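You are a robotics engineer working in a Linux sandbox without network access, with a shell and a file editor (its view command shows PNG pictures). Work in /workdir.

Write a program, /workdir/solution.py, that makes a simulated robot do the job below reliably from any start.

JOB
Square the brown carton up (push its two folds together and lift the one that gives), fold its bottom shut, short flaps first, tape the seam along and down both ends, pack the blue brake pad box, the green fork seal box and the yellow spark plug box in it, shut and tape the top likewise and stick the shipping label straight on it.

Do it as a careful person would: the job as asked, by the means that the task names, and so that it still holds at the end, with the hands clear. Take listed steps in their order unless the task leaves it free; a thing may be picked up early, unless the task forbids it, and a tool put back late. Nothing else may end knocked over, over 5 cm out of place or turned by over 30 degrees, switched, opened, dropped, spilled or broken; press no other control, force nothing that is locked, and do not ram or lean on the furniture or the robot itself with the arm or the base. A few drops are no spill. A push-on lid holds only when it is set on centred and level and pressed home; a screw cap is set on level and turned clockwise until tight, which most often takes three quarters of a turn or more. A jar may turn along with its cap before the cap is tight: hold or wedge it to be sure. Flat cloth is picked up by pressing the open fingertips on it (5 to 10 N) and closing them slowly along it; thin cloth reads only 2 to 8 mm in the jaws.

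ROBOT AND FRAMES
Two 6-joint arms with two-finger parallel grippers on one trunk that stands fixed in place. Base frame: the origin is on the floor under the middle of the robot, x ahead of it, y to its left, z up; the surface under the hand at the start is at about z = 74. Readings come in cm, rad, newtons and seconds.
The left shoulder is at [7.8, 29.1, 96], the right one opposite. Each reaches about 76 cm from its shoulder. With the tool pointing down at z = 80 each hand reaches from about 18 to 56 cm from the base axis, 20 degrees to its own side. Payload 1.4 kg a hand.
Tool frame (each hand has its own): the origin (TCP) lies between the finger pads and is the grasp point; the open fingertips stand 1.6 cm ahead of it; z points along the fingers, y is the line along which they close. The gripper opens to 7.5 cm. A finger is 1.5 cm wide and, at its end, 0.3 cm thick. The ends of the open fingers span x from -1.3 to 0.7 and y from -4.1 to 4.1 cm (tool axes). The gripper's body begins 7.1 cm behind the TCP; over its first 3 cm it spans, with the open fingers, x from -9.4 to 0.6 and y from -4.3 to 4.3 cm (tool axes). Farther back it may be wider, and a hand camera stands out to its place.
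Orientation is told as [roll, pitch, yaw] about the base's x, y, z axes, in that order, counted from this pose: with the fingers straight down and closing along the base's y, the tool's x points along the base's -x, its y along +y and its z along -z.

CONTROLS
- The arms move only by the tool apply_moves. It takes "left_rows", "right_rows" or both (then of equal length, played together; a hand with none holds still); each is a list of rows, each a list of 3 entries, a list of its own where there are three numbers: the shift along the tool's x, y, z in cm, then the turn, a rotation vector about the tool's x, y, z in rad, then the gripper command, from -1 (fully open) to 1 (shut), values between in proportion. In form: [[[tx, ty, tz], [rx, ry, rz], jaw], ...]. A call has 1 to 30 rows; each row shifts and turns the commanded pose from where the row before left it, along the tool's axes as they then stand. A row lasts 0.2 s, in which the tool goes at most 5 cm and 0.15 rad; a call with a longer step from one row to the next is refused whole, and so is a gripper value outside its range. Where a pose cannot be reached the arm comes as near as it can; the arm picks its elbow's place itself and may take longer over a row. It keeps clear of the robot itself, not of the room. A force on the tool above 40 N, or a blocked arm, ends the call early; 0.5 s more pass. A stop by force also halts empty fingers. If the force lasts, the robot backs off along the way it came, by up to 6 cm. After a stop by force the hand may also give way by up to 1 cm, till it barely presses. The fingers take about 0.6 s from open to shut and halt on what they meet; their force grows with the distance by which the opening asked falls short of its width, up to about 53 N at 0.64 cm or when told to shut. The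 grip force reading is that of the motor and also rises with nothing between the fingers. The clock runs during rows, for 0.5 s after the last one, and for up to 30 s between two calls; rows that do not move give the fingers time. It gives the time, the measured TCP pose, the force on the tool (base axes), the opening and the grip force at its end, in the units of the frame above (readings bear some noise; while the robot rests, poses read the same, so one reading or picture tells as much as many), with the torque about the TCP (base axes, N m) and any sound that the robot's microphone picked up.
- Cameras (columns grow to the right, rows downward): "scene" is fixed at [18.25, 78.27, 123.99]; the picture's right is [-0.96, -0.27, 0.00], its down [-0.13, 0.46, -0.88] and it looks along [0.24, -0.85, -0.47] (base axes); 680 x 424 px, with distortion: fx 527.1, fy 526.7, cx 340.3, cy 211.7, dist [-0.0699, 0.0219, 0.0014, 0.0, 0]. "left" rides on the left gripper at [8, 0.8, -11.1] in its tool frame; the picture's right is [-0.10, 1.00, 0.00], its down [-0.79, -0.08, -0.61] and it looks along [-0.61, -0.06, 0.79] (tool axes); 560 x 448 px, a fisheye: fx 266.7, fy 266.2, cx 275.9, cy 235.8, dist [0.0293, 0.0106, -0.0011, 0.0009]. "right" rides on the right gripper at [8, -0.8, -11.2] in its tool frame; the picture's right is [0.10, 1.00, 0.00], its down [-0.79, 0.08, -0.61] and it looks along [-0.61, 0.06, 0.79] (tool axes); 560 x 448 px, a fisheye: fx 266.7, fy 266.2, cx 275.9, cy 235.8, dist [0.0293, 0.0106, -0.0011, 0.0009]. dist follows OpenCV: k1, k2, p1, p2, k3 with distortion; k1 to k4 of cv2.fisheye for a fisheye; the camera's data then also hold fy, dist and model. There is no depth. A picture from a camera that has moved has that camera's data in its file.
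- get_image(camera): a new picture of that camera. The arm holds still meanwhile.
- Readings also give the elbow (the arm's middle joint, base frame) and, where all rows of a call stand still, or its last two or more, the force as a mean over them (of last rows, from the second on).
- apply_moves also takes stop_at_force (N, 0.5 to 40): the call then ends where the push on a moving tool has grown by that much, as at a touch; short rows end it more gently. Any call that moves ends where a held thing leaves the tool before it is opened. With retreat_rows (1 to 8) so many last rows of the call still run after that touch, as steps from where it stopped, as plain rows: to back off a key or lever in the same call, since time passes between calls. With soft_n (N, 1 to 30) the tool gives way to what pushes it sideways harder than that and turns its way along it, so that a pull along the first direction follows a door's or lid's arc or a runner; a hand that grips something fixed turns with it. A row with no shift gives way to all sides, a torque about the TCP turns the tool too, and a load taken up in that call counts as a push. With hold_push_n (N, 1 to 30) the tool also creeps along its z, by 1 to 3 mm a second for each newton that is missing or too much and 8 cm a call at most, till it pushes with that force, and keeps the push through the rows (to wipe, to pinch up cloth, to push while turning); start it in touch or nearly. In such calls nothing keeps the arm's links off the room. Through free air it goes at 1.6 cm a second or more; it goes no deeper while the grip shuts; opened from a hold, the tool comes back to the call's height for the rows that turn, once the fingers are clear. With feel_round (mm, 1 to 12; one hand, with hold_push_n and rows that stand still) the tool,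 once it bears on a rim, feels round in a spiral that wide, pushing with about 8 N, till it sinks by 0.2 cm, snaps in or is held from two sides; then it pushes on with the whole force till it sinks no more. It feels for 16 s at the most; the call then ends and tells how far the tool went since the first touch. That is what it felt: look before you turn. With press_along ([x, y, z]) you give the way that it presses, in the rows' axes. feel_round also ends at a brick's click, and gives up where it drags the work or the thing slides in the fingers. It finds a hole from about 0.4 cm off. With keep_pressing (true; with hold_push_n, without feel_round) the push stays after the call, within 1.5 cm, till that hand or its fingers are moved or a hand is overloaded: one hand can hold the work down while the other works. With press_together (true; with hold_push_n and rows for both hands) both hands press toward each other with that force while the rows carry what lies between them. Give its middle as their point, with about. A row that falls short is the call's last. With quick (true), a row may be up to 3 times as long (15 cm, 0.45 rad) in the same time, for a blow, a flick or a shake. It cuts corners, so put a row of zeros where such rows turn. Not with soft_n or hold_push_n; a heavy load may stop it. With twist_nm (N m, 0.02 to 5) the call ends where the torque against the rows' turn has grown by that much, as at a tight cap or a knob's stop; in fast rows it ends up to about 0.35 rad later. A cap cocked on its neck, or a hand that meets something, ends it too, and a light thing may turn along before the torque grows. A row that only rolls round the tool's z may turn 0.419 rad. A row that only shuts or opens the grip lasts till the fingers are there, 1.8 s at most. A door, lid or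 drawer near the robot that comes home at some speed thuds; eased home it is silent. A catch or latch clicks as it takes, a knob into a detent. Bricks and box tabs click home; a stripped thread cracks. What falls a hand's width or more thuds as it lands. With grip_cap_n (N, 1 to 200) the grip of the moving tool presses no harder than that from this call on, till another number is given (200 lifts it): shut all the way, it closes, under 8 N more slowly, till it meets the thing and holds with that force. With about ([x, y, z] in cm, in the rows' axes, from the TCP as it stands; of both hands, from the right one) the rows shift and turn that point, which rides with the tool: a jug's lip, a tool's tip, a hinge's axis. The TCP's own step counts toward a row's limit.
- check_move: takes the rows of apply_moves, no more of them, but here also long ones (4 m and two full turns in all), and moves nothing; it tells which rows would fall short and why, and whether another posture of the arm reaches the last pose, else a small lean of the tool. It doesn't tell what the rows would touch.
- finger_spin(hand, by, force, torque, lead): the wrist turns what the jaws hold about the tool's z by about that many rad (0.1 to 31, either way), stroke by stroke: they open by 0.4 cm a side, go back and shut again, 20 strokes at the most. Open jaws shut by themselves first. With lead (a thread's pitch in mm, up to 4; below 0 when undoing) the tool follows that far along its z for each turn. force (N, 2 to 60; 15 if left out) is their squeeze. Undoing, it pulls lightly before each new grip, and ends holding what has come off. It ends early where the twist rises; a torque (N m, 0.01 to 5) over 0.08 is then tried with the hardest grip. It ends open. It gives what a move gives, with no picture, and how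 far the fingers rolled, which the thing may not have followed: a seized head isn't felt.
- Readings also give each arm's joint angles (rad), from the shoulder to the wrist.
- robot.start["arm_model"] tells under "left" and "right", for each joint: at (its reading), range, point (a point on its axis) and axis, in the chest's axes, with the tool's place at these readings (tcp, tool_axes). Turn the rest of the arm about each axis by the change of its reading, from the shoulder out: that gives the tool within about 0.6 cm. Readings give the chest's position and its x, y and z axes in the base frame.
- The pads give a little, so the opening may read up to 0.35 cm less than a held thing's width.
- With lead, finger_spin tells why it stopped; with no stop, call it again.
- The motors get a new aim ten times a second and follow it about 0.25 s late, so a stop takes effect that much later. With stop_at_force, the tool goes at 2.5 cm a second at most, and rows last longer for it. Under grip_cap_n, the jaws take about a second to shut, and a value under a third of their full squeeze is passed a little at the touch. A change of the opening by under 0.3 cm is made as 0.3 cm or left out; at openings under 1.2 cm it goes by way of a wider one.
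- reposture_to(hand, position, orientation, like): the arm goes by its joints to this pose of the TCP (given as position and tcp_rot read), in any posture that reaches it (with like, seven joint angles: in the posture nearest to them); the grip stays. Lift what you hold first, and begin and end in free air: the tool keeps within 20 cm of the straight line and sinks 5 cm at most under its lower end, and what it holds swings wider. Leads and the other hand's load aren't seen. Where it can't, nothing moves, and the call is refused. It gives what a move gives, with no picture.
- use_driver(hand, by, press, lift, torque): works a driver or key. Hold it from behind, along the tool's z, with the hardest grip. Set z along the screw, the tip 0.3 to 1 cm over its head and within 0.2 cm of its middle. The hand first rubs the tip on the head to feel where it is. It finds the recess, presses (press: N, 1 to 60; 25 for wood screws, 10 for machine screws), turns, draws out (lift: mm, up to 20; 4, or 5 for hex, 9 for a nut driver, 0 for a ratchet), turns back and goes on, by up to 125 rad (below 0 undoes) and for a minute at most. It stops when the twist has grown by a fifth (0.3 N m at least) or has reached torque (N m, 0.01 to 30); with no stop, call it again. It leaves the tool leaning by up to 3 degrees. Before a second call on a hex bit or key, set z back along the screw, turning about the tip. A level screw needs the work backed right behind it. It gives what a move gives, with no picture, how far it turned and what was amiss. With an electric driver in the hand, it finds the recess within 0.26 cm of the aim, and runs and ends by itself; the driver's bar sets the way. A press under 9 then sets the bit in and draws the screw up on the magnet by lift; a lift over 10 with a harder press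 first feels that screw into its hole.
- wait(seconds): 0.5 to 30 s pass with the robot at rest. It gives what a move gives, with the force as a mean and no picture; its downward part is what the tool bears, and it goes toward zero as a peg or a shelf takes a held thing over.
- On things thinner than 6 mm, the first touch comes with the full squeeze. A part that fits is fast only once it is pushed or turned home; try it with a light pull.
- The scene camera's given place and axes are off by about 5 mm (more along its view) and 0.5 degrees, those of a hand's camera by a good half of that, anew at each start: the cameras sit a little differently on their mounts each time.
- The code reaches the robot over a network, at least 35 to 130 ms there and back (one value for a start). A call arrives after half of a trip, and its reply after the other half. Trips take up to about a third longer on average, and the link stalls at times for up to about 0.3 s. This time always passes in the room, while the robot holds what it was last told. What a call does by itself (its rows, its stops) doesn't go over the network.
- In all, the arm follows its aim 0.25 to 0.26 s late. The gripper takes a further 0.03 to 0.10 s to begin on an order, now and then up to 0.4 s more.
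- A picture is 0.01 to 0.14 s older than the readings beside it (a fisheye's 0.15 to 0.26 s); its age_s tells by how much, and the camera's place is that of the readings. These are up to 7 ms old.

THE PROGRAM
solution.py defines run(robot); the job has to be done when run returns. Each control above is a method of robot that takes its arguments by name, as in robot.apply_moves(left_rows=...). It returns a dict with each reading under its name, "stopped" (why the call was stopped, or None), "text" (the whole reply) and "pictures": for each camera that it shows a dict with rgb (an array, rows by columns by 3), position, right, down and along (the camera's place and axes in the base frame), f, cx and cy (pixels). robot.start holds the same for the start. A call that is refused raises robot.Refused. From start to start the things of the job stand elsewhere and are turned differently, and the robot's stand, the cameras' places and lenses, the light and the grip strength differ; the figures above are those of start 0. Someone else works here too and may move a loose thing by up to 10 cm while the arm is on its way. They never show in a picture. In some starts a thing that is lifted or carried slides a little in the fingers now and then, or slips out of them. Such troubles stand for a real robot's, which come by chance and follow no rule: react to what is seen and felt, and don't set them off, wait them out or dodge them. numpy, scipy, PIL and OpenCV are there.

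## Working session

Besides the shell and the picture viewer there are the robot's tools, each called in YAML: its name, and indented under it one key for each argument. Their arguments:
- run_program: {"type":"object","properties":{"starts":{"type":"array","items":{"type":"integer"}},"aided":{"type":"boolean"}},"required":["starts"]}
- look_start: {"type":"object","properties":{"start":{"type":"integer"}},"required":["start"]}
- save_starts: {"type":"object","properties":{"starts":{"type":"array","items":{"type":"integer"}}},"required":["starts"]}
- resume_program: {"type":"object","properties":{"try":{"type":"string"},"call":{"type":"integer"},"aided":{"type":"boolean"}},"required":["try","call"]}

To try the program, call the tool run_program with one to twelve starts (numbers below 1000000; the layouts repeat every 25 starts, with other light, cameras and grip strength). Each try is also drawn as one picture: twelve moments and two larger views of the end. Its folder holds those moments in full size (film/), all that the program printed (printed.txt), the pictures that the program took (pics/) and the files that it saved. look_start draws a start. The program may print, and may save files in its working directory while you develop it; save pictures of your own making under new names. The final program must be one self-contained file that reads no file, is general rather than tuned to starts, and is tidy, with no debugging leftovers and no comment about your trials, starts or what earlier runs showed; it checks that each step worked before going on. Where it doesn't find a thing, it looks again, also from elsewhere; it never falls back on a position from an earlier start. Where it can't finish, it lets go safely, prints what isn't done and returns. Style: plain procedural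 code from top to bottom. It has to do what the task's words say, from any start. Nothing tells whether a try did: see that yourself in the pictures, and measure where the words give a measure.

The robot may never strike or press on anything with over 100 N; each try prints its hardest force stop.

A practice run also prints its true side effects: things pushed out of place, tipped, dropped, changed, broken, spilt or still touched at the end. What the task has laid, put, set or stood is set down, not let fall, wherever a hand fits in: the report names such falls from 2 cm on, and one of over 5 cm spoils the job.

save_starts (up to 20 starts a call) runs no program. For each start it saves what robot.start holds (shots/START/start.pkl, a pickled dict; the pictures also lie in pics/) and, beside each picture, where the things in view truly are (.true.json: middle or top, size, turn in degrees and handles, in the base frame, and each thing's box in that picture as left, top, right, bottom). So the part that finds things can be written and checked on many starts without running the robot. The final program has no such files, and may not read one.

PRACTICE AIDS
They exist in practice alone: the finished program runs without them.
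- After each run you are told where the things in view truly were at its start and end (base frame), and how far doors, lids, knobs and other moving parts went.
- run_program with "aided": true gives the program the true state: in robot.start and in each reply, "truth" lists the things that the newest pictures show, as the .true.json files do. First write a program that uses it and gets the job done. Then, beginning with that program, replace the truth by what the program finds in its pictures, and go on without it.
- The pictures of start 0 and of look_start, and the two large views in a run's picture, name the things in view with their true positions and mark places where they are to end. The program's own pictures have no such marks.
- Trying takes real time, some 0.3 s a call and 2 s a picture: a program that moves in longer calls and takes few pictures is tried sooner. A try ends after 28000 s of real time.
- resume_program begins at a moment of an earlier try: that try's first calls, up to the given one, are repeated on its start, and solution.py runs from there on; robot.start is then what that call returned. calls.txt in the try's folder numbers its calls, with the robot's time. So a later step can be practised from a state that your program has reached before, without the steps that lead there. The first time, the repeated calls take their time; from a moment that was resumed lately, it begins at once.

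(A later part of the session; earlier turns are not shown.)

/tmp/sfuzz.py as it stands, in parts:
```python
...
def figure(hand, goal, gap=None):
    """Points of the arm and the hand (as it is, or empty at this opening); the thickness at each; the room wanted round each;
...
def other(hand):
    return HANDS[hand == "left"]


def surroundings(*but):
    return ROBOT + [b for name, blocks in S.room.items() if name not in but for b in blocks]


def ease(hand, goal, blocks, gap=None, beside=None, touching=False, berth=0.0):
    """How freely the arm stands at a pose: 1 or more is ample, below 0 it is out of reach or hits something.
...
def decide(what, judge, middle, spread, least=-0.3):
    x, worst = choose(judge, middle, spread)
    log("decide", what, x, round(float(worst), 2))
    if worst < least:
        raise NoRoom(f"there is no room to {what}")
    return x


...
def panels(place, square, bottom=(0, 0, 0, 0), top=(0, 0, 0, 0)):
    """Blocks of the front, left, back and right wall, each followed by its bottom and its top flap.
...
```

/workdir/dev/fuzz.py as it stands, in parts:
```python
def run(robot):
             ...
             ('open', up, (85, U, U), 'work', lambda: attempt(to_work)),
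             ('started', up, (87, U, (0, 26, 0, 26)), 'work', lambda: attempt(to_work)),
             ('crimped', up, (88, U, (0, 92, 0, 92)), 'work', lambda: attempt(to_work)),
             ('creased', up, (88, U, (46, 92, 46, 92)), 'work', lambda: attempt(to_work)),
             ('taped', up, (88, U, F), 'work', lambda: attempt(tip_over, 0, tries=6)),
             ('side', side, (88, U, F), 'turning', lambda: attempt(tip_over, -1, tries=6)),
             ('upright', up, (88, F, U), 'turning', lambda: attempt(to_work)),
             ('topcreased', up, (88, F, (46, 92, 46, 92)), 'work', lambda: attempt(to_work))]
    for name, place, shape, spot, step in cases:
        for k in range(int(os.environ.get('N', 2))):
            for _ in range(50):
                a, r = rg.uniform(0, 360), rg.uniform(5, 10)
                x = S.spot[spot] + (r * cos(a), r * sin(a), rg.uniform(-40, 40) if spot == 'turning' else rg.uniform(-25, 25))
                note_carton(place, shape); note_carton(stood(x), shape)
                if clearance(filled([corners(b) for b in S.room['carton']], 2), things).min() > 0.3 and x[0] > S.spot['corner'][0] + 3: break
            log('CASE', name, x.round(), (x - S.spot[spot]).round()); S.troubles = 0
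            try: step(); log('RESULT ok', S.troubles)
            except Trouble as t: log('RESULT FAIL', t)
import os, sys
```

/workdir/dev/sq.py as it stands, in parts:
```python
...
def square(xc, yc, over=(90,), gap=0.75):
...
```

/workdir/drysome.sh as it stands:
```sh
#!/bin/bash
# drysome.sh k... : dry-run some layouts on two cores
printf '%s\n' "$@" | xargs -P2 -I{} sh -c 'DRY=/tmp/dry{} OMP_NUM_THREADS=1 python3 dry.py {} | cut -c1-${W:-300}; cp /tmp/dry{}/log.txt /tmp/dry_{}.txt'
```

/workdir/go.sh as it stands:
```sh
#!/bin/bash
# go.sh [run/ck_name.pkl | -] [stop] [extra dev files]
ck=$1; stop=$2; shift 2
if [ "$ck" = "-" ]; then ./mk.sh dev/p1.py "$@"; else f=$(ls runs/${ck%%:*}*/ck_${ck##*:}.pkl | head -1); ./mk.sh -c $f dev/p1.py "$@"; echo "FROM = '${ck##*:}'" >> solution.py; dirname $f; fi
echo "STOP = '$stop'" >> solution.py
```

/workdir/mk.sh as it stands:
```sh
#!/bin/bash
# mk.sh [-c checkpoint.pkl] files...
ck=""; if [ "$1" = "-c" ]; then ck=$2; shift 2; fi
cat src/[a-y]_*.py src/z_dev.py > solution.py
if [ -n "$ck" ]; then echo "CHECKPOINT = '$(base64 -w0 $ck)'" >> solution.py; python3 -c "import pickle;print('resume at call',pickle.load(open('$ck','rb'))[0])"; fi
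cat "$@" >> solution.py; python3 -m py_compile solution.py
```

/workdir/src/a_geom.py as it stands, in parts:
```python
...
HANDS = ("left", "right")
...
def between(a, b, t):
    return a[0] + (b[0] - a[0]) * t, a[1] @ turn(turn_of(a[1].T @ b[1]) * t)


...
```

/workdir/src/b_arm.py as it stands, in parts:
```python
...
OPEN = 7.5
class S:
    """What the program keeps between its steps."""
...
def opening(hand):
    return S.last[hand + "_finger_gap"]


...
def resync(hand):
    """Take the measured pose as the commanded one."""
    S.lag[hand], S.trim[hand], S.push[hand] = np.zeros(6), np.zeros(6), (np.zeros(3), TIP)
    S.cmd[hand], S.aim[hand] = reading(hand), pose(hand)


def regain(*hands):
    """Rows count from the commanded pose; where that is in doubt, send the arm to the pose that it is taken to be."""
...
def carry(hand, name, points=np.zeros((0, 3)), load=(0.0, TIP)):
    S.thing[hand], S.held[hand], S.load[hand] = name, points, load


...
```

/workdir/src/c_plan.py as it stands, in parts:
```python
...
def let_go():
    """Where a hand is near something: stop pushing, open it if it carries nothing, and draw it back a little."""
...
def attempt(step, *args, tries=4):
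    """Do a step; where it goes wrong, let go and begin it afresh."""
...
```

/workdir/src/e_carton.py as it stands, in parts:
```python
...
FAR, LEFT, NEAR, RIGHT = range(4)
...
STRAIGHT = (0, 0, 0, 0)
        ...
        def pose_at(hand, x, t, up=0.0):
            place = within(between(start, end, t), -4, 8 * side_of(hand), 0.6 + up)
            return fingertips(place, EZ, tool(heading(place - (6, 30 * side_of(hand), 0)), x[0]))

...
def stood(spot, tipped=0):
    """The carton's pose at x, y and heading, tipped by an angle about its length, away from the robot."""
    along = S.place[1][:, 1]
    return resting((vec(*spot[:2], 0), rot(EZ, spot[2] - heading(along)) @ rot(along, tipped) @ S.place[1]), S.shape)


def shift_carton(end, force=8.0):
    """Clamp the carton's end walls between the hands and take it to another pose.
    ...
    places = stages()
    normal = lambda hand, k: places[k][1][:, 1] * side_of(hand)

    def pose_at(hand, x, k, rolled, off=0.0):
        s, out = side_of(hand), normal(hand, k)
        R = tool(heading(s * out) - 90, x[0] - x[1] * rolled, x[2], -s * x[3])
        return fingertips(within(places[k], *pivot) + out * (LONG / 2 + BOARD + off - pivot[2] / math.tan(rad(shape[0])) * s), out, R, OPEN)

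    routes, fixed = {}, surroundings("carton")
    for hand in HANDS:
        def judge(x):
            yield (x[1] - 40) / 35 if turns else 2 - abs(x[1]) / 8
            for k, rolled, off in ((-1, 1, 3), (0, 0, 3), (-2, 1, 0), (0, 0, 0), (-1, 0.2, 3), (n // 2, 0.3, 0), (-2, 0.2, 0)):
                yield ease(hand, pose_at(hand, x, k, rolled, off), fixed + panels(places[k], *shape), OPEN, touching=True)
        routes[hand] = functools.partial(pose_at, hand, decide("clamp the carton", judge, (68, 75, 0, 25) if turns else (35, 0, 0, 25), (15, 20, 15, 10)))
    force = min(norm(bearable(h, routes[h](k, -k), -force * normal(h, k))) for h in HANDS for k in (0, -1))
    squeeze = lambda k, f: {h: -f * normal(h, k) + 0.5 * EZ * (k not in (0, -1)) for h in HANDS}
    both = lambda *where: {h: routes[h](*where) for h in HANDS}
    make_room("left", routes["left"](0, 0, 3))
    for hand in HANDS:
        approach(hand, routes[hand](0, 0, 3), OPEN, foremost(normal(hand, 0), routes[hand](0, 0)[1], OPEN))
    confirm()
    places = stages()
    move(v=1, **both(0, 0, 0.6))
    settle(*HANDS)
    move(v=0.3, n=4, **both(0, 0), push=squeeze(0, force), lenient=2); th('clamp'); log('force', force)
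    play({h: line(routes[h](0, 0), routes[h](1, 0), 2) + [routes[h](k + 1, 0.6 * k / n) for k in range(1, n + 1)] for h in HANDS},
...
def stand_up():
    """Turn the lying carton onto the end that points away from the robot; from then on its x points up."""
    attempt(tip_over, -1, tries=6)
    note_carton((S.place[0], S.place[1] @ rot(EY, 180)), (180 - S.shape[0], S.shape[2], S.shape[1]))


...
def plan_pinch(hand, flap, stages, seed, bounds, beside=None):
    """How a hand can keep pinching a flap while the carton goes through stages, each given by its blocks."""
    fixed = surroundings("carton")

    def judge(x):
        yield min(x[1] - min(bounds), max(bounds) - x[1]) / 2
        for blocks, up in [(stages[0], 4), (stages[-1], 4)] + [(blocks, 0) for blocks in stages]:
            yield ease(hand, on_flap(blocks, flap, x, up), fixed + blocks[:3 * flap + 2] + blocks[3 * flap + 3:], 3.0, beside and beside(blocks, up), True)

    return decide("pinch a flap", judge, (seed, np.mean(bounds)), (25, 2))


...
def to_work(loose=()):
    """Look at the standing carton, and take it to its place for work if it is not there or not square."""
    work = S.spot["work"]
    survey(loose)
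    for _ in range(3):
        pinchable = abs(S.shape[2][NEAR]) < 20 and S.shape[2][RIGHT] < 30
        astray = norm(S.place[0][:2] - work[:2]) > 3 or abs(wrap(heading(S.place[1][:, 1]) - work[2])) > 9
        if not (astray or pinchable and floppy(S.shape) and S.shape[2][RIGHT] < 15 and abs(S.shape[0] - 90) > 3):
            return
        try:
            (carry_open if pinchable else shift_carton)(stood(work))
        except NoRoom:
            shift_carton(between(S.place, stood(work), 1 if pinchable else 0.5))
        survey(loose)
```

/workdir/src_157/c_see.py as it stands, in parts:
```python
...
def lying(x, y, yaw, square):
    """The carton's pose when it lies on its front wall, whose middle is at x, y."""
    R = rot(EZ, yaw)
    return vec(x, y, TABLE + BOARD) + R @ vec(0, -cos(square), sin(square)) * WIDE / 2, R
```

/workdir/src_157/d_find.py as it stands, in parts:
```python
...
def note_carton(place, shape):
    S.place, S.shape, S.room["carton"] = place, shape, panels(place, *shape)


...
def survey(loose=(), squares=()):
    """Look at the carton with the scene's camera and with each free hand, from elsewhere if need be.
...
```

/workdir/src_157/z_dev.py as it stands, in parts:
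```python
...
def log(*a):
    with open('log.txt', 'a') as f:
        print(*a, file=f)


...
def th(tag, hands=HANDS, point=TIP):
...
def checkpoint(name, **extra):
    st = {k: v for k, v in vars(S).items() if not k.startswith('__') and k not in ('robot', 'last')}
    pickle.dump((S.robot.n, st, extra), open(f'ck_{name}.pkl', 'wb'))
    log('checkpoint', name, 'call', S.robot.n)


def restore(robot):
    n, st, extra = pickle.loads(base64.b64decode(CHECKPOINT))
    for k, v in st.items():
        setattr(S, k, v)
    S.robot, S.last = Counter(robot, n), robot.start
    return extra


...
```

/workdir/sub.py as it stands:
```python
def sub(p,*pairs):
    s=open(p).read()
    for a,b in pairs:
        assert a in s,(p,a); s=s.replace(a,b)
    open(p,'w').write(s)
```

run_program:
  starts: [726]
  aided: true

```text
start 726: the program ran to its end; ended at 188 s after 105 calls; force stops 0; side effects: none; picture: runs/159_start726/film.png
truly, at the start (base frame, cm): brown carton middle [48.0, -12.0, 74.2], turned -90.0 degrees; blue brake pad box middle [46.6, 25.2, 75.8], turned -9.0 degrees; brown carton inside top [43.5, -12.0, 81.8], turned -90.0 degrees; green fork seal box middle [43.9, 10.5, 75.7], turned -10.0 degrees; yellow spark plug box middle [45.8, 17.7, 75.7], turned -8.0 degrees; shipping label middle [59.9, 13.0, 81.5], turned -90.0 degrees; brown carton left bottom flap middle [39.5, -8.5, 74.8], turned to 0.0 degrees (shut 90.0, open 0.0); brown carton front bottom flap middle [39.1, -12.0, 74.2], turned to 0.0 degrees (shut 90.0, open 0.0); orange spares tray middle [45.4, 17.8, 74.7], turned -99.0 degrees; brown carton left wall middle [48.0, -8.5, 74.8], turned to 2.0 degrees (shut 90.0, open 0.0); brown carton back bottom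 flap middle [39.1, -27.0, 75.1], turned to 0.0 degrees (shut 90.0, open 0.0); brown carton right bottom flap middle [39.5, -30.5, 74.4], turned to -0.0 degrees (shut 90.0, open 0.0); brown carton back wall middle [48.0, -27.0, 75.1], turned to 178.0 degrees (shut 90.0, open 0.0); brown carton left top flap middle [56.5, -8.5, 74.8], turned to 0.0 degrees (shut 90.0, open 0.0); brown carton front top flap middle [56.9, -12.0, 74.2], turned to 0.0 degrees (shut 90.0, open 0.0); label feeder middle [62.5, 13.0, 77.7], turned -90.0 degrees
truly, at the end (base frame, cm): brown carton middle [48.0, -12.0, 74.2], turned -90.0 degrees; blue brake pad box middle [46.6, 25.2, 75.8], turned -9.0 degrees; brown carton inside top [43.5, -12.0, 81.8], turned -90.0 degrees; green fork seal box middle [43.9, 10.5, 75.7], turned -10.0 degrees; yellow spark plug box middle [45.8, 17.7, 75.7], turned -8.0 degrees; shipping label middle [59.9, 13.0, 81.5], turned -90.0 degrees; label feeder middle [62.5, 13.0, 77.7], turned -90.0 degrees; red tape gun middle [41.3, -59.0, 76.9], turned 29.0 degrees; orange spares tray middle [45.4, 17.8, 74.7], turned -99.0 degrees; brown carton right bottom flap middle [39.5, -30.5, 74.4], turned to -0.0 degrees (shut 90.0, open 0.0); brown carton back bottom flap middle [39.1, -27.0, 75.1], turned to 0.0 degrees (shut 90.0, open 0.0); brown carton right wall middle [48.0, -30.5, 74.4], turned to 2.0 degrees (shut 90.0, open 0.0); brown carton back wall middle [48.0, -27.0, 75.1], turned to 178.0 degrees (shut 90.0, open 0.0); brown carton left wall middle [48.0, -8.5, 74.8], turned to 2.0 degrees (shut 90.0, open 0.0); brown carton left top flap middle [56.5, -8.5, 74.8], turned to 0.0 degrees (shut 90.0, open 0.0); brown carton right top flap middle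 [56.5, -30.5, 74.4], turned to -0.0 degrees (shut 90.0, open 0.0)
truly, parts that move: brown carton left bottom flap turns from 90 (shut) to 0 (open) degrees: 0 at the start, 0 to 0 on the way, 0 at the end; brown carton front bottom flap turns from 90 (shut) to 0 (open) degrees: 0 at the start, 0 to 0 on the way, 0 at the end; brown carton left wall turns from 90 (shut) to 0 (open) degrees: 2 at the start, 2 to 2 on the way, 2 at the end; brown carton back bottom flap turns from 90 (shut) to 0 (open) degrees: 0 at the start, 0 to 0 on the way, 0 at the end; brown carton right bottom flap turns from 90 (shut) to 0 (open) degrees: -0 at the start, -0 to -0 on the way, -0 at the end; brown carton back wall turns from 90 (shut) to 0 (open) degrees: 178 at the start, 178 to 178 on the way, 178 at the end; brown carton left top flap turns from 90 (shut) to 0 (open) degrees: 0 at the start, 0 to 0 on the way, 0 at the end; brown carton front top flap turns from 90 (shut) to 0 (open) degrees: 0 at the start, 0 to 0 on the way, 0 at the end
```

```bash
cd /workdir && cat > dev/r726.py <<'E'

def run(robot):
    restore(robot)
    for h in HANDS:
        S.gap[h] = min(OPEN, opening(h)); carry(h, None); resync(h); S.lost.add(h)
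    regain(*HANDS)
    note_carton(lying(40.2, -11.4, 37, 75), (75, STRAIGHT, STRAIGHT))
    S.troubles = 1
    try:
        stand_up(); checkpoint('stand')
        attempt(start_short_flaps); attempt(push_short_flaps, 152); th('end')
    except Trouble as t:
        log('FAILED', t); let_go()
E
./mk.sh -c runs/159_start726/ck_ready.pkl dev/r726.py; cat /tmp/fuzz.out; for k in 1 8; do grep -E "^(CASE|RESULT|NEAR|TROUBLE)" /tmp/fz$k/log.txt | tr '\n' ' ' | sed 's/CASE/\n/g; s/  */ /g' | grep -v "\] RESULT ok 0 $" | cut -c1-220; done
```

```text
resume at call 105
8 ok 368 cpu 71 ['de
1 ok 397 cpu 140 ['d
4 ok 347 cpu 101 ['d

 taped [ 47. -31. 146.] [ 1. -8. 21.] NEAR right -0.78 shift_carton TROUBLE there is no room to clamp the carton RESULT ok 1 
 side [ 39. -21. 119.] [-5. -3. 27.] TROUBLE there is no room to clamp the carton RESULT ok 1 

 started [ 39. -28. 146.] [-7. -5. 21.] NEAR right -0.13 carry_open RESULT ok 0 
 taped [ 38. -21. 143.] [-8. 2. 18.] TROUBLE there is no room to clamp the carton RESULT ok 1 
```

resume_program:
  try: "157_start726"
  call: 198
  aided: true

```text
start 726: the program ran to its end; ended at 714 s after 190 calls; force stops 0; side effects: none; picture: runs/160_start726/film.png
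truly, at the start (base frame, cm): brown carton middle [48.0, -12.0, 74.2], turned -90.0 degrees; blue brake pad box middle [46.6, 25.2, 75.8], turned -9.0 degrees; brown carton inside top [43.5, -12.0, 81.8], turned -90.0 degrees; green fork seal box middle [43.9, 10.5, 75.7], turned -10.0 degrees; yellow spark plug box middle [45.8, 17.7, 75.7], turned -8.0 degrees; shipping label middle [59.9, 13.0, 81.5], turned -90.0 degrees; brown carton left bottom flap middle [39.5, -8.5, 74.8], turned to 0.0 degrees (shut 90.0, open 0.0); brown carton front bottom flap middle [39.1, -12.0, 74.2], turned to 0.0 degrees (shut 90.0, open 0.0); orange spares tray middle [45.4, 17.8, 74.7], turned -99.0 degrees; brown carton left wall middle [48.0, -8.5, 74.8], turned to 2.0 degrees (shut 90.0, open 0.0); brown carton back bottom flap middle [39.1, -27.0, 75.1], turned to 0.0 degrees (shut 90.0, open 0.0); brown carton right bottom flap middle [39.5, -30.5, 74.4], turned to -0.0 degrees (shut 90.0, open 0.0); brown carton back wall middle [48.0, -27.0, 75.1], turned to 178.0 degrees (shut 90.0, open 0.0); brown carton left top flap middle [56.5, -8.5, 74.8], turned to 0.0 degrees (shut 90.0, open 0.0); brown carton front top flap middle [56.9, -12.0, 74.2], turned to 0.0 degrees (shut 90.0, open 0.0); label feeder middle [62.5, 13.0, 77.7], turned -90.0 degrees
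truly, at the end (base frame, cm): brown carton middle [40.1, -26.9, 86.6], turned -52.0 degrees; blue brake pad box middle [46.6, 25.2, 75.8], turned -9.0 degrees; brown carton inside top [46.1, -22.1, 91.1], turned -52.0 degrees; green fork seal box middle [43.9, 10.5, 75.7], turned -10.0 degrees; yellow spark plug box middle [45.8, 17.7, 75.7], turned -8.0 degrees; shipping label middle [59.9, 13.0, 81.5], turned -90.0 degrees; brown carton front bottom flap middle [40.0, -26.9, 95.5], turned to -1.4 degrees (shut 90.0, open 0.0); brown carton left bottom flap middle [41.5, -16.3, 92.2], turned to 77.1 degrees (shut 90.0, open 0.0); brown carton left wall middle [39.2, -13.4, 86.6], turned to 89.3 degrees (shut 90.0, open 0.0); brown carton right bottom flap middle [50.8, -27.9, 91.1], turned to 93.5 degrees (shut 90.0, open 0.0); brown carton back bottom flap middle [52.3, -17.4, 95.5], turned to -1.4 degrees (shut 90.0, open 0.0); brown carton right wall middle [53.1, -30.9, 86.6], turned to 89.3 degrees (shut 90.0, open 0.0); brown carton left top flap middle [39.2, -13.4, 78.2], turned to -0.0 degrees (shut 90.0, open 0.0); brown carton back wall middle [52.2, -17.5, 86.6], turned to 90.7 degrees (shut 90.0, open 0.0); brown carton front top flap middle [40.1, -26.8, 77.8], turned to 1.1 degrees (shut 90.0, open 0.0); brown carton right top flap middle [53.1, -30.9, 78.2], turned to -0.0 degrees (shut 90.0, open 0.0)
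truly, parts that move: brown carton left bottom flap turns from 90 (shut) to 0 (open) degrees: 0 at the start, 0 to 127.5 on the way, 77.1 at the end; brown carton front bottom flap turns from 90 (shut) to 0 (open) degrees: 0 at the start, -1.8 to 1.4 on the way, -1.4 at the end; brown carton left wall turns from 90 (shut) to 0 (open) degrees: 2 at the start, 2 to 134.1 on the way, 89.3 at the end; brown carton back bottom flap turns from 90 (shut) to 0 (open) degrees: 0 at the start, -1.8 to 0.1 on the way, -1.4 at the end; brown carton right bottom flap turns from 90 (shut) to 0 (open) degrees: -0 at the start, -0 to 153.9 on the way, 93.5 at the end; brown carton back wall turns from 90 (shut) to 0 (open) degrees: 178 at the start, 45.9 to 178 on the way, 90.7 at the end; brown carton left top flap turns from 90 (shut) to 0 (open) degrees: 0 at the start, 0 to 0 on the way, -0 at the end; brown carton front top flap turns from 90 (shut) to 0 (open) degrees: 0 at the start, 0 to 1.5 on the way, 1.1 at the end
```

```bash
cd /workdir && grep -E "^(==|TROUBLE|FAILED|decide|swing|checkp|end|free|   !!)" runs/160*/log.txt | sed 's/  */ /g' | cut -c1-120 | head -60
```

```text
== tip_over -1
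decide hold the left fold [ 2.27 31.72 15.07] 1.0
decide slide the carton [ 2.27 31.72 15.07] 1.0
decide lift the right fold [ 26.75 -10.56] 1.0
decide bend the walls [41.91 50.02] 1.0
free #149 [43.4, -15.0, 74.2] -50.0 0 fb=1 rb=1 bt=1 ft=1 lw=91 L[27.7 36.6 98.5] e[0.1 0.4 0. ] F[ 1 -2 -1] g0.0 d0.8/0
decide clamp the carton [23.46 41.89 20.02 23.12] 0.03
decide clamp the carton [66.58 62.45 -5.02 25.88] 0.64
swing [-18. 79.42]
swing [-4. 79.42]
free #182 [36.5, -16.1, 86.6] -84.0 90 fb=1 rb=1 bt=1 ft=1 lw=79 L[42.4 -0. 88.7] e[ 0. -0.1 -0.1] F[ 6 -2 0] g7.5 d1.1/
checkpoint stand call 189
== start_short_flaps
decide pinch a flap [48.05 -6.98] 1.0
decide pinch a flap [32.75 3.25] 1.0
free #216 [40.4, -26.6, 86.6] -54.0 90 rb=1 ft=1 lw=90 L[ 37. -22.7 101.2] e[0.5 0.1 0.4] F[-4 5 -2] g3.0 d1.4/2 R[ 56.2
decide pinch a flap [24.21 -1.27] 0.8
free #240 [40.5, -26.5, 86.6] -53.0 90 lb=26 rb=1 bt=1 ft=2 lw=90 R[ 42.2 -18. 98.6] e[ 0.3 -0.2 -0.2] F[-4 1 -1] g3.0 d
decide pinch a flap [24.9 -1.04] 0.77
free #259 [40.4, -26.8, 86.6] -52.0 90 lb=26 rb=27 bt=1 ft=1 lw=89 R[ 50.1 -28.5 98.8] e[0. 0.2 0.1] F[-1 1 -3] g3.0 d1.
== push_short_flaps 152
free #289 [40.1, -26.9, 86.6] -52.0 90 bb=-1 fb=-1 lb=77 rb=94 ft=1 lw=89 L[ 39.9 -19.2 95.8] e[ 0. -0.1 -0.1] F[ 2 -3 0
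end #295 [40.1, -26.9, 86.6] -52.0 90 bb=-1 fb=-1 lb=77 rb=94 ft=1 lw=89 L[ 32.4 -14. 100.3] e[-0.1 -0.2 0. ] F[-2 4 -3]
```

```bash
cd /workdir && cat > fzsum.sh <<'E'
#!/bin/bash
for k in "$@"; do echo "== $k $(grep -c RESULT /tmp/fz$k/log.txt)"; sed -n '/^CASE/,$p' /tmp/fz$k/log.txt | grep -E "^(CASE|RESULT|NEAR|TROUBLE)" | tr '\n' ' ' | sed 's/CASE/\n/g; s/  */ /g; s/TROUBLE there is no room to/NR/g' | grep -v -E "\] RESULT ok 0 $|^$" | cut -c1-200; echo; done
E
chmod +x fzsum.sh; ./fzsum.sh 1 8 4 5 6 0 | grep -v "^$"
```

```text
== 1 18
 taped [ 47. -31. 146.] [ 1. -8. 21.] NEAR right -0.78 shift_carton NR clamp the carton RESULT ok 1 
 side [ 39. -21. 119.] [-5. -3. 27.] NR clamp the carton RESULT ok 1 
== 8 18
 started [ 39. -28. 146.] [-7. -5. 21.] NEAR right -0.13 carry_open RESULT ok 0 
 taped [ 38. -21. 143.] [-8. 2. 18.] NR clamp the carton RESULT ok 1 
== 4 18
 crimped [ 42. -26. 146.] [-6. -3. 21.] NEAR right -0.13 shift_carton RESULT ok 0 
== 5 18
 taped [ 50. -32. 148.] [ 4. -6. 23.] NEAR right -0.69 shift_carton RESULT ok 0 
 side [ 39. -29. 116.] [-5. -5. 24.] NEAR left 0.08 shift_carton RESULT ok 0 
== 6 18
 lying [ 47. -32. 69.] [ 1. -5. -23.] TROUBLE a place is out of the left hand's reach RESULT ok 1 
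 side [ 43. -35. 130.] [-3. -8. 38.] NR clamp the carton RESULT ok 1 
== 0 18
 lying [ 40. -23. 55.] [ -4. -5. -37.] NR clamp the carton RESULT ok 1 
 crimped [ 41. -28. 150.] [-5. -5. 25.] NEAR right -0.47 shift_carton TROUBLE the right hand finds no free way NEAR right -0.85 shift_carton TROUBLE the right hand finds no free way NEAR right 0.11 sh
 taped [ 37. -22. 147.] [-9. 1. 22.] NR clamp the carton RESULT ok 1 
```

```bash
cd /workdir && PYTHONPATH=. python3 - <<'E'
from sub import sub
sub('src/e_carton.py',
    ('''    routes, fixed = {}, surroundings("carton")
    for hand in HANDS:
        def judge(x):
            yield (x[1] - 40) / 35 if turns else 2 - abs(x[1]) / 8
            for k, rolled, off in ((-1, 1, 3), (0, 0, 3), (-2, 1, 0), (0, 0, 0), (-1, 0.2, 3), (n // 2, 0.3, 0), (-2, 0.2, 0)):
                yield ease(hand, pose_at(hand, x, k, rolled, off), fixed + panels(places[k], *shape), OPEN, touching=True)
''', '''    routes, fixed = {}, surroundings("carton")
    keys = ((-1, 1, 3), (0, 0, 3), (-2, 1, 0), (0, 0, 0), (-1, 0.2, 3), (n // 2, 0.3, 0), (-2, 0.2, 0))
    for hand in ORDER:
        besides = [figure(other(hand), routes[other(hand)](*key), OPEN) if routes else None for key in keys]

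        def judge(x):
            yield (x[1] - 40) / 35 if turns else 2 - abs(x[1]) / 8
            for key, beside in zip(keys, besides):
                yield ease(hand, pose_at(hand, x, *key), fixed + panels(places[key[0]], *shape), OPEN, beside, True)

'''),
    ('''    return decide("pinch a flap", judge, (seed, np.mean(bounds)), (25, 2))''', '''    return decide("pinch a flap", judge, (seed, np.mean(bounds)), (25, 2), 0.1 if beside else -0.3)'''))
sub('dev/fuzz.py', ("rg.uniform(-40, 40) if spot == 'turning' else rg.uniform(-25, 25))", "rg.uniform(-40, 40) if spot == 'turning' else rg.uniform(*eval(os.environ.get('YAW', '-25, 25'))))"),
    ("    for name, place, shape, spot, step in cases:\n", "    for name, place, shape, spot, step in [c for c in cases if c[0] in os.environ.get('CASES', c[0]).split(',')]:\n"),
    ("import os, sys\n", "import os, sys\nORDER = HANDS[::int(os.environ.get('ORD', 1))]\n"))
E
./mk.sh dev/fuzz.py && cp solution.py /tmp/sfuzz.py; for o in 1 -1; do (ORD=$o YAW="15,28" N=3 CASES=started,crimped,taped,topcreased SEED=3 SOL=/tmp/sfuzz.py DRY=/tmp/fzo$o OMP_NUM_THREADS=1 timeout 400 python3 dry.py 0 | cut -c1-30) & done; wait; ./fzsum.sh o1 o-1 | grep -v "^$"; for o in 1 -1; do sed -n '/^CASE/,$p' /tmp/fzo$o/log.txt | grep -E "^(decide (clamp|pinch)|CASE)" | awk '/CASE/{printf "| "} !/CASE/{printf "%s ", $NF}'; echo; done
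```

```text
0 ok 303 cpu 151 ['decide pinc
0 ok 303 cpu 161 ['decide pinc
== o1 12
 started [ 51. -20. 150.] [ 5. 3. 25.] NEAR right 0.17 carry_open RESULT ok 0 
 crimped [ 51. -18. 147.] [ 5. 5. 22.] NR clamp the carton NR clamp the carton NR clamp the carton NR clamp the carton RESULT FAIL there is no room to clamp the carton 
 crimped [ 52. -25. 148.] [ 6. -2. 23.] NR clamp the carton NR clamp the carton NR clamp the carton NR clamp the carton RESULT FAIL there is no room to clamp the carton 
 taped [ 44. -29. 140.] [-2. -6. 15.] NR clamp the carton RESULT ok 1 
 taped [ 52. -28. 146.] [ 6. -5. 21.] NEAR right -0.1 shift_carton RESULT ok 0 
 taped [ 47. -28. 149.] [ 1. -5. 24.] NR clamp the carton RESULT ok 1 
 topcreased [ 51. -26. 148.] [ 5. -3. 23.] NR clamp the carton NR clamp the carton NR clamp the carton NR clamp the carton RESULT FAIL there is no room to clamp the carton 
== o-1 12
 started [ 51. -20. 150.] [ 5. 3. 25.] NEAR right 0.17 carry_open RESULT ok 0 
 crimped [ 51. -18. 147.] [ 5. 5. 22.] NR clamp the carton NR clamp the carton NR clamp the carton NR clamp the carton RESULT FAIL there is no room to clamp the carton 
 crimped [ 52. -25. 148.] [ 6. -2. 23.] NR clamp the carton NR clamp the carton NR clamp the carton NR clamp the carton RESULT FAIL there is no room to clamp the carton 
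 taped [ 44. -29. 140.] [-2. -6. 15.] NR clamp the carton RESULT ok 1 
 taped [ 47. -28. 149.] [ 1. -5. 24.] NR clamp the carton RESULT ok 1 
 topcreased [ 51. -26. 148.] [ 5. -3. 23.] NR clamp the carton NR clamp the carton NR clamp the carton NR clamp the carton RESULT FAIL there is no room to clamp the carton 
| 1.0 0.17 | 1.0 0.25 | 1.0 0.03 1.0 0.58 | 1.0 -3.98 1.0 -3.73 1.0 -3.63 1.0 -3.64 1.0 -3.78 1.0 -3.71 1.0 -3.89 1.0 -1.01 | 1.0 1.0 | 1.0 -3.94 1.0 -3.98 1.0 -3.64 1.0 -3.66 1.0 -4.15 1.0 -3.96 1.0 -3.91 1.0 -3.96 | -1.01 1.0 0.89 1.0 1.0 | 1.0 -0.18 | 0.79 -0.78 1.0 -0.28 1.0 1.0 | 0.69 0.06 | 1.0 -3.96 1.0 -3.96 1.0 -3.84 1.0 -3.85 1.0 -4.11 1.0 -3.96 1.0 -3.8 1.0 -3.89 | 0.85 0.12 
| 1.0 0.17 | 1.0 0.25 | 1.0 0.03 0.58 1.0 | -3.98 -3.73 -3.63 -3.64 -3.78 -3.71 -3.89 -1.01 | 1.0 1.0 | -3.94 -3.98 -3.64 -3.66 -4.15 -3.96 -3.91 -3.96 | -0.23 -1.21 1.0 1.0 1.0 1.0 | -0.18 1.0 | -0.32 -0.28 1.0 1.0 1.0 | 0.06 0.69 | -3.96 -3.96 -3.84 -3.85 -4.11 -3.96 -3.8 -3.89 | 0.12 0.85 
```

```bash
cd /workdir && PYTHONPATH=. python3 - <<'E'
from sub import sub
sub('src/e_carton.py', ("    for hand in ORDER:\n", "    for hand in HANDS:\n"),
('''        try:
            (carry_open if pinchable else shift_carton)(stood(work))
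        except NoRoom:
            shift_carton(between(S.place, stood(work), 1 if pinchable else 0.5))
        survey(loose)''', '''        for bring in (carry_open, shift_carton) if pinchable else (shift_carton,):
            with contextlib.suppress(NoRoom):
                bring(stood(work))
                break
        survey(loose)'''),
('''and take it to its place for work if it is not there or not square."""''', '''and, as far as there is room, take it to its place for work if it is not there or not square."""'''))
E
sed -n '/^def to_work/,$p' src/e_carton.py; cat src/h_pack.py | sed -n '1,181p' | cut -c1-175
```

```text
def to_work(loose=()):
    """Look at the standing carton, and, as far as there is room, take it to its place for work if it is not there or not square."""
    work = S.spot["work"]
    survey(loose)
    for _ in range(3):
        pinchable = abs(S.shape[2][NEAR]) < 20 and S.shape[2][RIGHT] < 30
        astray = norm(S.place[0][:2] - work[:2]) > 3 or abs(wrap(heading(S.place[1][:, 1]) - work[2])) > 9
        if not (astray or pinchable and floppy(S.shape) and S.shape[2][RIGHT] < 15 and abs(S.shape[0] - 90) > 3):
            return
        for bring in (carry_open, shift_carton) if pinchable else (shift_carton,):
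            with contextlib.suppress(NoRoom):
                bring(stood(work))
                break
        survey(loose)


# ---------------------------------------------------------------- packing

# The hand just fits the carton, so each box is gripped off its middle and has its own place on the floor.
# Grip: the tool's pitch, and how far the box's middle is ahead of the fingertips.
# Place: of the fingertips across and along the carton and over its floor, and the hand's lean.
GRIPS = {"blue": (3, 3.5), "green": (-12, -2.7), "yellow": (-5, 1.5)}
PLACES = {"blue": (3.0, -1.2, 2.2, 13), "green": (2.8, 1.9, 2.7, 14), "yellow": (-2.1, 0.2, 2.4, 3)}
FLOOR = TABLE + 0.8


def seek_tray(x, y):
    for how in ((14, 32, 20), (10, 34, 50), (18, 30, -10)):
        tray = find_tray([watch("left", corners(block((x - 16, x + 16), (y - 14, y + 14), (TABLE, TABLE + 4))), *how)], around(x, y, 30))
        if tray is not None:
            S.room["tray"], S.room["boxes"] = [tray], [(tray[0] + EZ, tray[1], tray[2] + (-1.5, -1.5, 1))]
            return
    raise Trouble("the tray was not found")


def footing(x):
    """The axes of a box at x, y and heading, on the tray or on the bench."""
    return upright(*x, TRAY_FLOOR if clearance(vec(*x[:2], TRAY_FLOOR)[None], S.room["tray"])[0] < 0 else TABLE)


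def note_box(name, x, size):
    S.spot[name], S.size[name], S.room[name] = x, size, [(*shifted(footing(x), size[2] / 2 * EZ), size / 2)]


def seek_box(name):
    """Look for a box where it should lie, then farther afield. Its neighbours are noted too."""
    x, y = S.spot.get(name, S.room["tray"][0][0])[:2]
    near, unseen = "left" if y > -8 else "right", list(BOXES)[list(BOXES).index(name):]
    for hand, reach, turned in ((near, 10, 0), (near, 14, 35), (other(near), 16, 0), (near, 22, -30), (near, 22, 10)):
        travel(other(hand), PARK[other(hand)])
        cam = watch(hand, corners(block((x - reach, x + reach), (y - reach, y + reach), (TABLE, TABLE))), 10, 15 + reach / 2, turned)
        for each, found in [(each, find_box(cam, each, around(x, y, reach + 14))) for each in unseen]:
            if found:
                note_box(each, *found)
                unseen.remove(each)
        if name not in unseen and all(each in S.room for each in unseen):
            return S.room.pop("boxes", None)
    if name in unseen:
        raise Trouble(f"the {name} box was not found")


def holding(x, grip, up=0.0):
    return at(within(footing(x), -grip[1], 0, 1.2 + up), tool(x[2], grip[0]), TIP)


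def box_gap(name):
    return min(OPEN, S.size[name][1] + 2.2)


def facing(hand, name, x, grip):
    """How freely a hand grips a box at x, y and heading from its better end, and the heading for that."""
    blocks, ends = surroundings(name, "tray", "boxes"), (vec(*x), x + vec(0, 0, 180))
    return max(((min(ease(hand, holding(x, grip, up), blocks, box_gap(name)) for up in (0, 5)), x) for x in ends), key=lambda end: end[0])


def take_box(hand, name, grip):
    was = facing(hand, name, S.spot[name], grip)[1]
    make_room(hand, holding(was, grip, 5), holding(was, grip))
    approach(hand, holding(was, grip, 5), box_gap(name))
    find = lambda cam: find_box(cam, name, around(*was[:2], 12), footing(was)[0][2])
    x, size = find(look(hand)) or find(watch(hand, corners(*S.room[name]), 14, 13, 20)) or (None, None)
    if x is None or size[1] != S.size[name][1] or norm(x[:2] - was[:2]) > 2 or abs(wrap(x[2] - was[2], 180)) > 15:
        raise Trouble(f"the {name} box has moved")
    x[2] = was[2] + wrap(x[2] - was[2], 180); log('again', x - was)
    note_box(name, x, size)
    travel(hand, holding(x, grip, 5), box_gap(name))
    for up in (size[2] - 0.4, 0):
        move(v=0.8, **{hand: holding(x, grip, up)})
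        if miss(hand)[2] > 0.9:
            raise Trouble(f"a finger has come down on the {name} box")
        settle(hand)
    if not shut(hand, 30, size[1] - 0.6, size[1] + 0.4):
        raise Trouble(f"the {name} box is not between the fingers")
    (p, R), S.grip = holding(x, grip), grip
    points = (filled([corners(*S.room.pop(name))], 1.5) - p) @ R
    carry(hand, name, points, (BOXES[name][2], points.mean(0)))
    move(v=1, **{hand: holding(x, grip, 5)}); th('box', [hand]); log(*[(k, t['centre'], t.get('yaw'), t.get('tilt')) for k, t in truth().items() if name in k])
    settle(hand)


def stopover(hand, name, grip):
    """Where a hand can set a box down so that the right hand can take it for packing, and how freely."""
    size, things = S.size[name], [b for each, blocks in S.room.items() if each not in ("table", "tray", name) for b in blocks]
    edge, (tray, axes, half) = corners(*S.room["table"])[:, 0].min(), S.room["tray"][0]
    blocks = surroundings("tray", name)

    def judge(x):
        points = within(footing(x), 0, 0, 0.5) + np.array([(a, b, 0) for a in (-1, -0.3, 0.3, 1) for b in (-1, 1)]) * size / 2 @ footing(x)[1].T
        out = (np.abs((points - tray) @ axes) - half)[:, :2].max(1)
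        yield max(out.min() - 1, -out.max() - 1) / 1.2
        yield (points[:, 0].min() - edge - 4) / 2
        yield (clearance(points, things).min() - 1) / 1.5
        yield min(ease(hand, holding(x, grip, up), blocks, box_gap(name), touching=True) for up in (0.5, 5)) + 0.3
        yield facing("right", name, x, GRIPS[name])[0]

    seeds = [vec(*tray[:2], 0) + offset for offset in ((-2, -7, -20), (-4, -18, -20), (-8, -16, -70))]
    seeds += [vec(*S.place[0][:2], 0) + offset for offset in ((-2, -26, -20), (-8, -20, -50)) if hand == "right"]
    return max((choose(judge, seed, (5, 5, 25), 300, 0.05) for seed in seeds), key=lambda found: found[1])


def hand_on(hand, name):
    x, worst = stopover(hand, name, S.grip); log('hand on', x, worst)
    if worst < -0.2:
        raise Trouble(f"there is no room to set the {name} box down")
    make_room(hand, holding(x, S.grip, 4))
    approach(hand, holding(x, S.grip, 4))
    move(v=0.5, **{hand: holding(x, S.grip)}, push={hand: -1.5 * EZ}); th('put', [hand])
    if miss(hand)[2] > 1.3:
        S.room["hindrance"] = [(*footing(x), S.size[name] / 2)]
        raise Trouble(f"the {name} box has come down on something")
    carry(hand, None)
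    note_box(name, x, S.size[name])
    stay(hand, n=4, push={hand: np.zeros(3)}, gap={hand: box_gap(name)})
    move(v=1.5, **{hand: holding(x, S.grip, 5)})


def stowing(name, high):
    """The right hand's pose with its fingertips this high over the carton's floor, on the way to a box's place."""
    across, along, _, lean = PLACES[name]
    across, lean = (np.interp(high, (5, 10), ends) for ends in ((across, 1.8), (lean, 13)))
    return world(at(vec(across, along, FLOOR + high - S.place[0][2]), rot(EY, -lean) @ tool(-90, GRIPS[name][0]), TIP))


def is_packed(name):
    """Does the carton's floor show the box's colour?"""
    floor = np.array([world((vec(a, b, -2), np.eye(3)))[0] for a in np.arange(-6.5, 7, 0.5) for b in np.arange(-10, 10.5, 0.5)])
    for back, turned in ((1, 0), (7, -60)):
        cam = watch("right", floor[::40], back, 30, turned)
        log("packed", name, [round(float(sample(paint(cam, n), project(cam, floor)).sum() / 4), 1) for n in BOXES])
        if sample(paint(cam, name), project(cam, floor)).sum() > 16:
            return True
    return False


def stow(name):
    """Lower the box into the carton and let go of it just over the floor."""
    make_room("right", stowing(name, 21))
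    approach("right", stowing(name, 21))
    confirm(2.5)
    move(v=1, right=stowing(name, 20))
    settle("right")
    for top, low in ((20, 9), (9, 5), (5, PLACES[name][2])):
        play(dict(right=[stowing(name, high) for high in np.linspace(top, low, 12)[1:]])); th('in%d' % low, ['right'])
        if norm(miss("right")) > 1.5:
            play(dict(right=[stowing(name, high) for high in np.linspace(low, 21, 16)[1:]]))
            raise Trouble("the hand does not go into the carton")
        settle("right", rounds=1)
    log(*[(k, t['centre'], t.get('yaw'), t.get('tilt')) for k, t in truth().items() if name in k])
    carry("right", None)
    stay("right", n=5, gap=dict(right=opening("right") + 0.7))
    play(dict(right=[stowing(name, high) for high in np.linspace(PLACES[name][2], 21, 20)[1:]])); th('out', ['right'])


def pack(name):
    """Put a box in the carton; where the right hand cannot take it as it lies, it is first set down elsewhere."""
    if not any(S.thing.values()):
        to_work()
        if name in S.spot and norm(S.spot[name][:2] - S.place[0][:2]) < 16 and is_packed(name):
            return
        seek_box(name)
        if facing("right", name, S.spot[name], GRIPS[name])[0] < 0.4:
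            ways = {hand: choose(lambda p: [facing(hand, name, S.spot[name], (p[0], 0))[0]], (22,), (10,), 40) for hand in HANDS}
            grips = {hand: ((pitch, 0), free) for hand, ((pitch,), free) in ways.items()}
            hand = max(HANDS[::-1], key=lambda hand: grips[hand][1] if grips[hand][1] < 0 else min(0.75, grips[hand][1], stopover(hand, name, grips[hand][0])[1])); log('ways',
            take_box(hand, name, grips[hand][0])
    for hand in HANDS:
        if S.thing[hand] and (hand, S.grip) != ("right", GRIPS[name]):
            hand_on(hand, name)
    if not S.thing["right"]:
        take_box("right", name, GRIPS[name])
    stow(name)
    S.spot[name] = vec(*S.place[0][:2], 0)
    if not is_packed(name):
        raise Trouble(f"the {name} box is not in the carton")
```

```bash
cd /workdir && ./go.sh - home >/dev/null && cp solution.py /tmp/sol_dev.py && SOL=/tmp/sol_dev.py W=260 ./drysome.sh 8 1; python3 final.py | head -3; cp solution.py final_161.py; grep -c -E "checkpoint|truth" solution.py
```

```text
8 ok 572 cpu 119 []
1 ok 589 cpu 121 []
undefined []
unused ['heard', 'lost', 'cmd', 'thing', 'lag', 'trim', 'aim', 'troubles']
twice []
0
```

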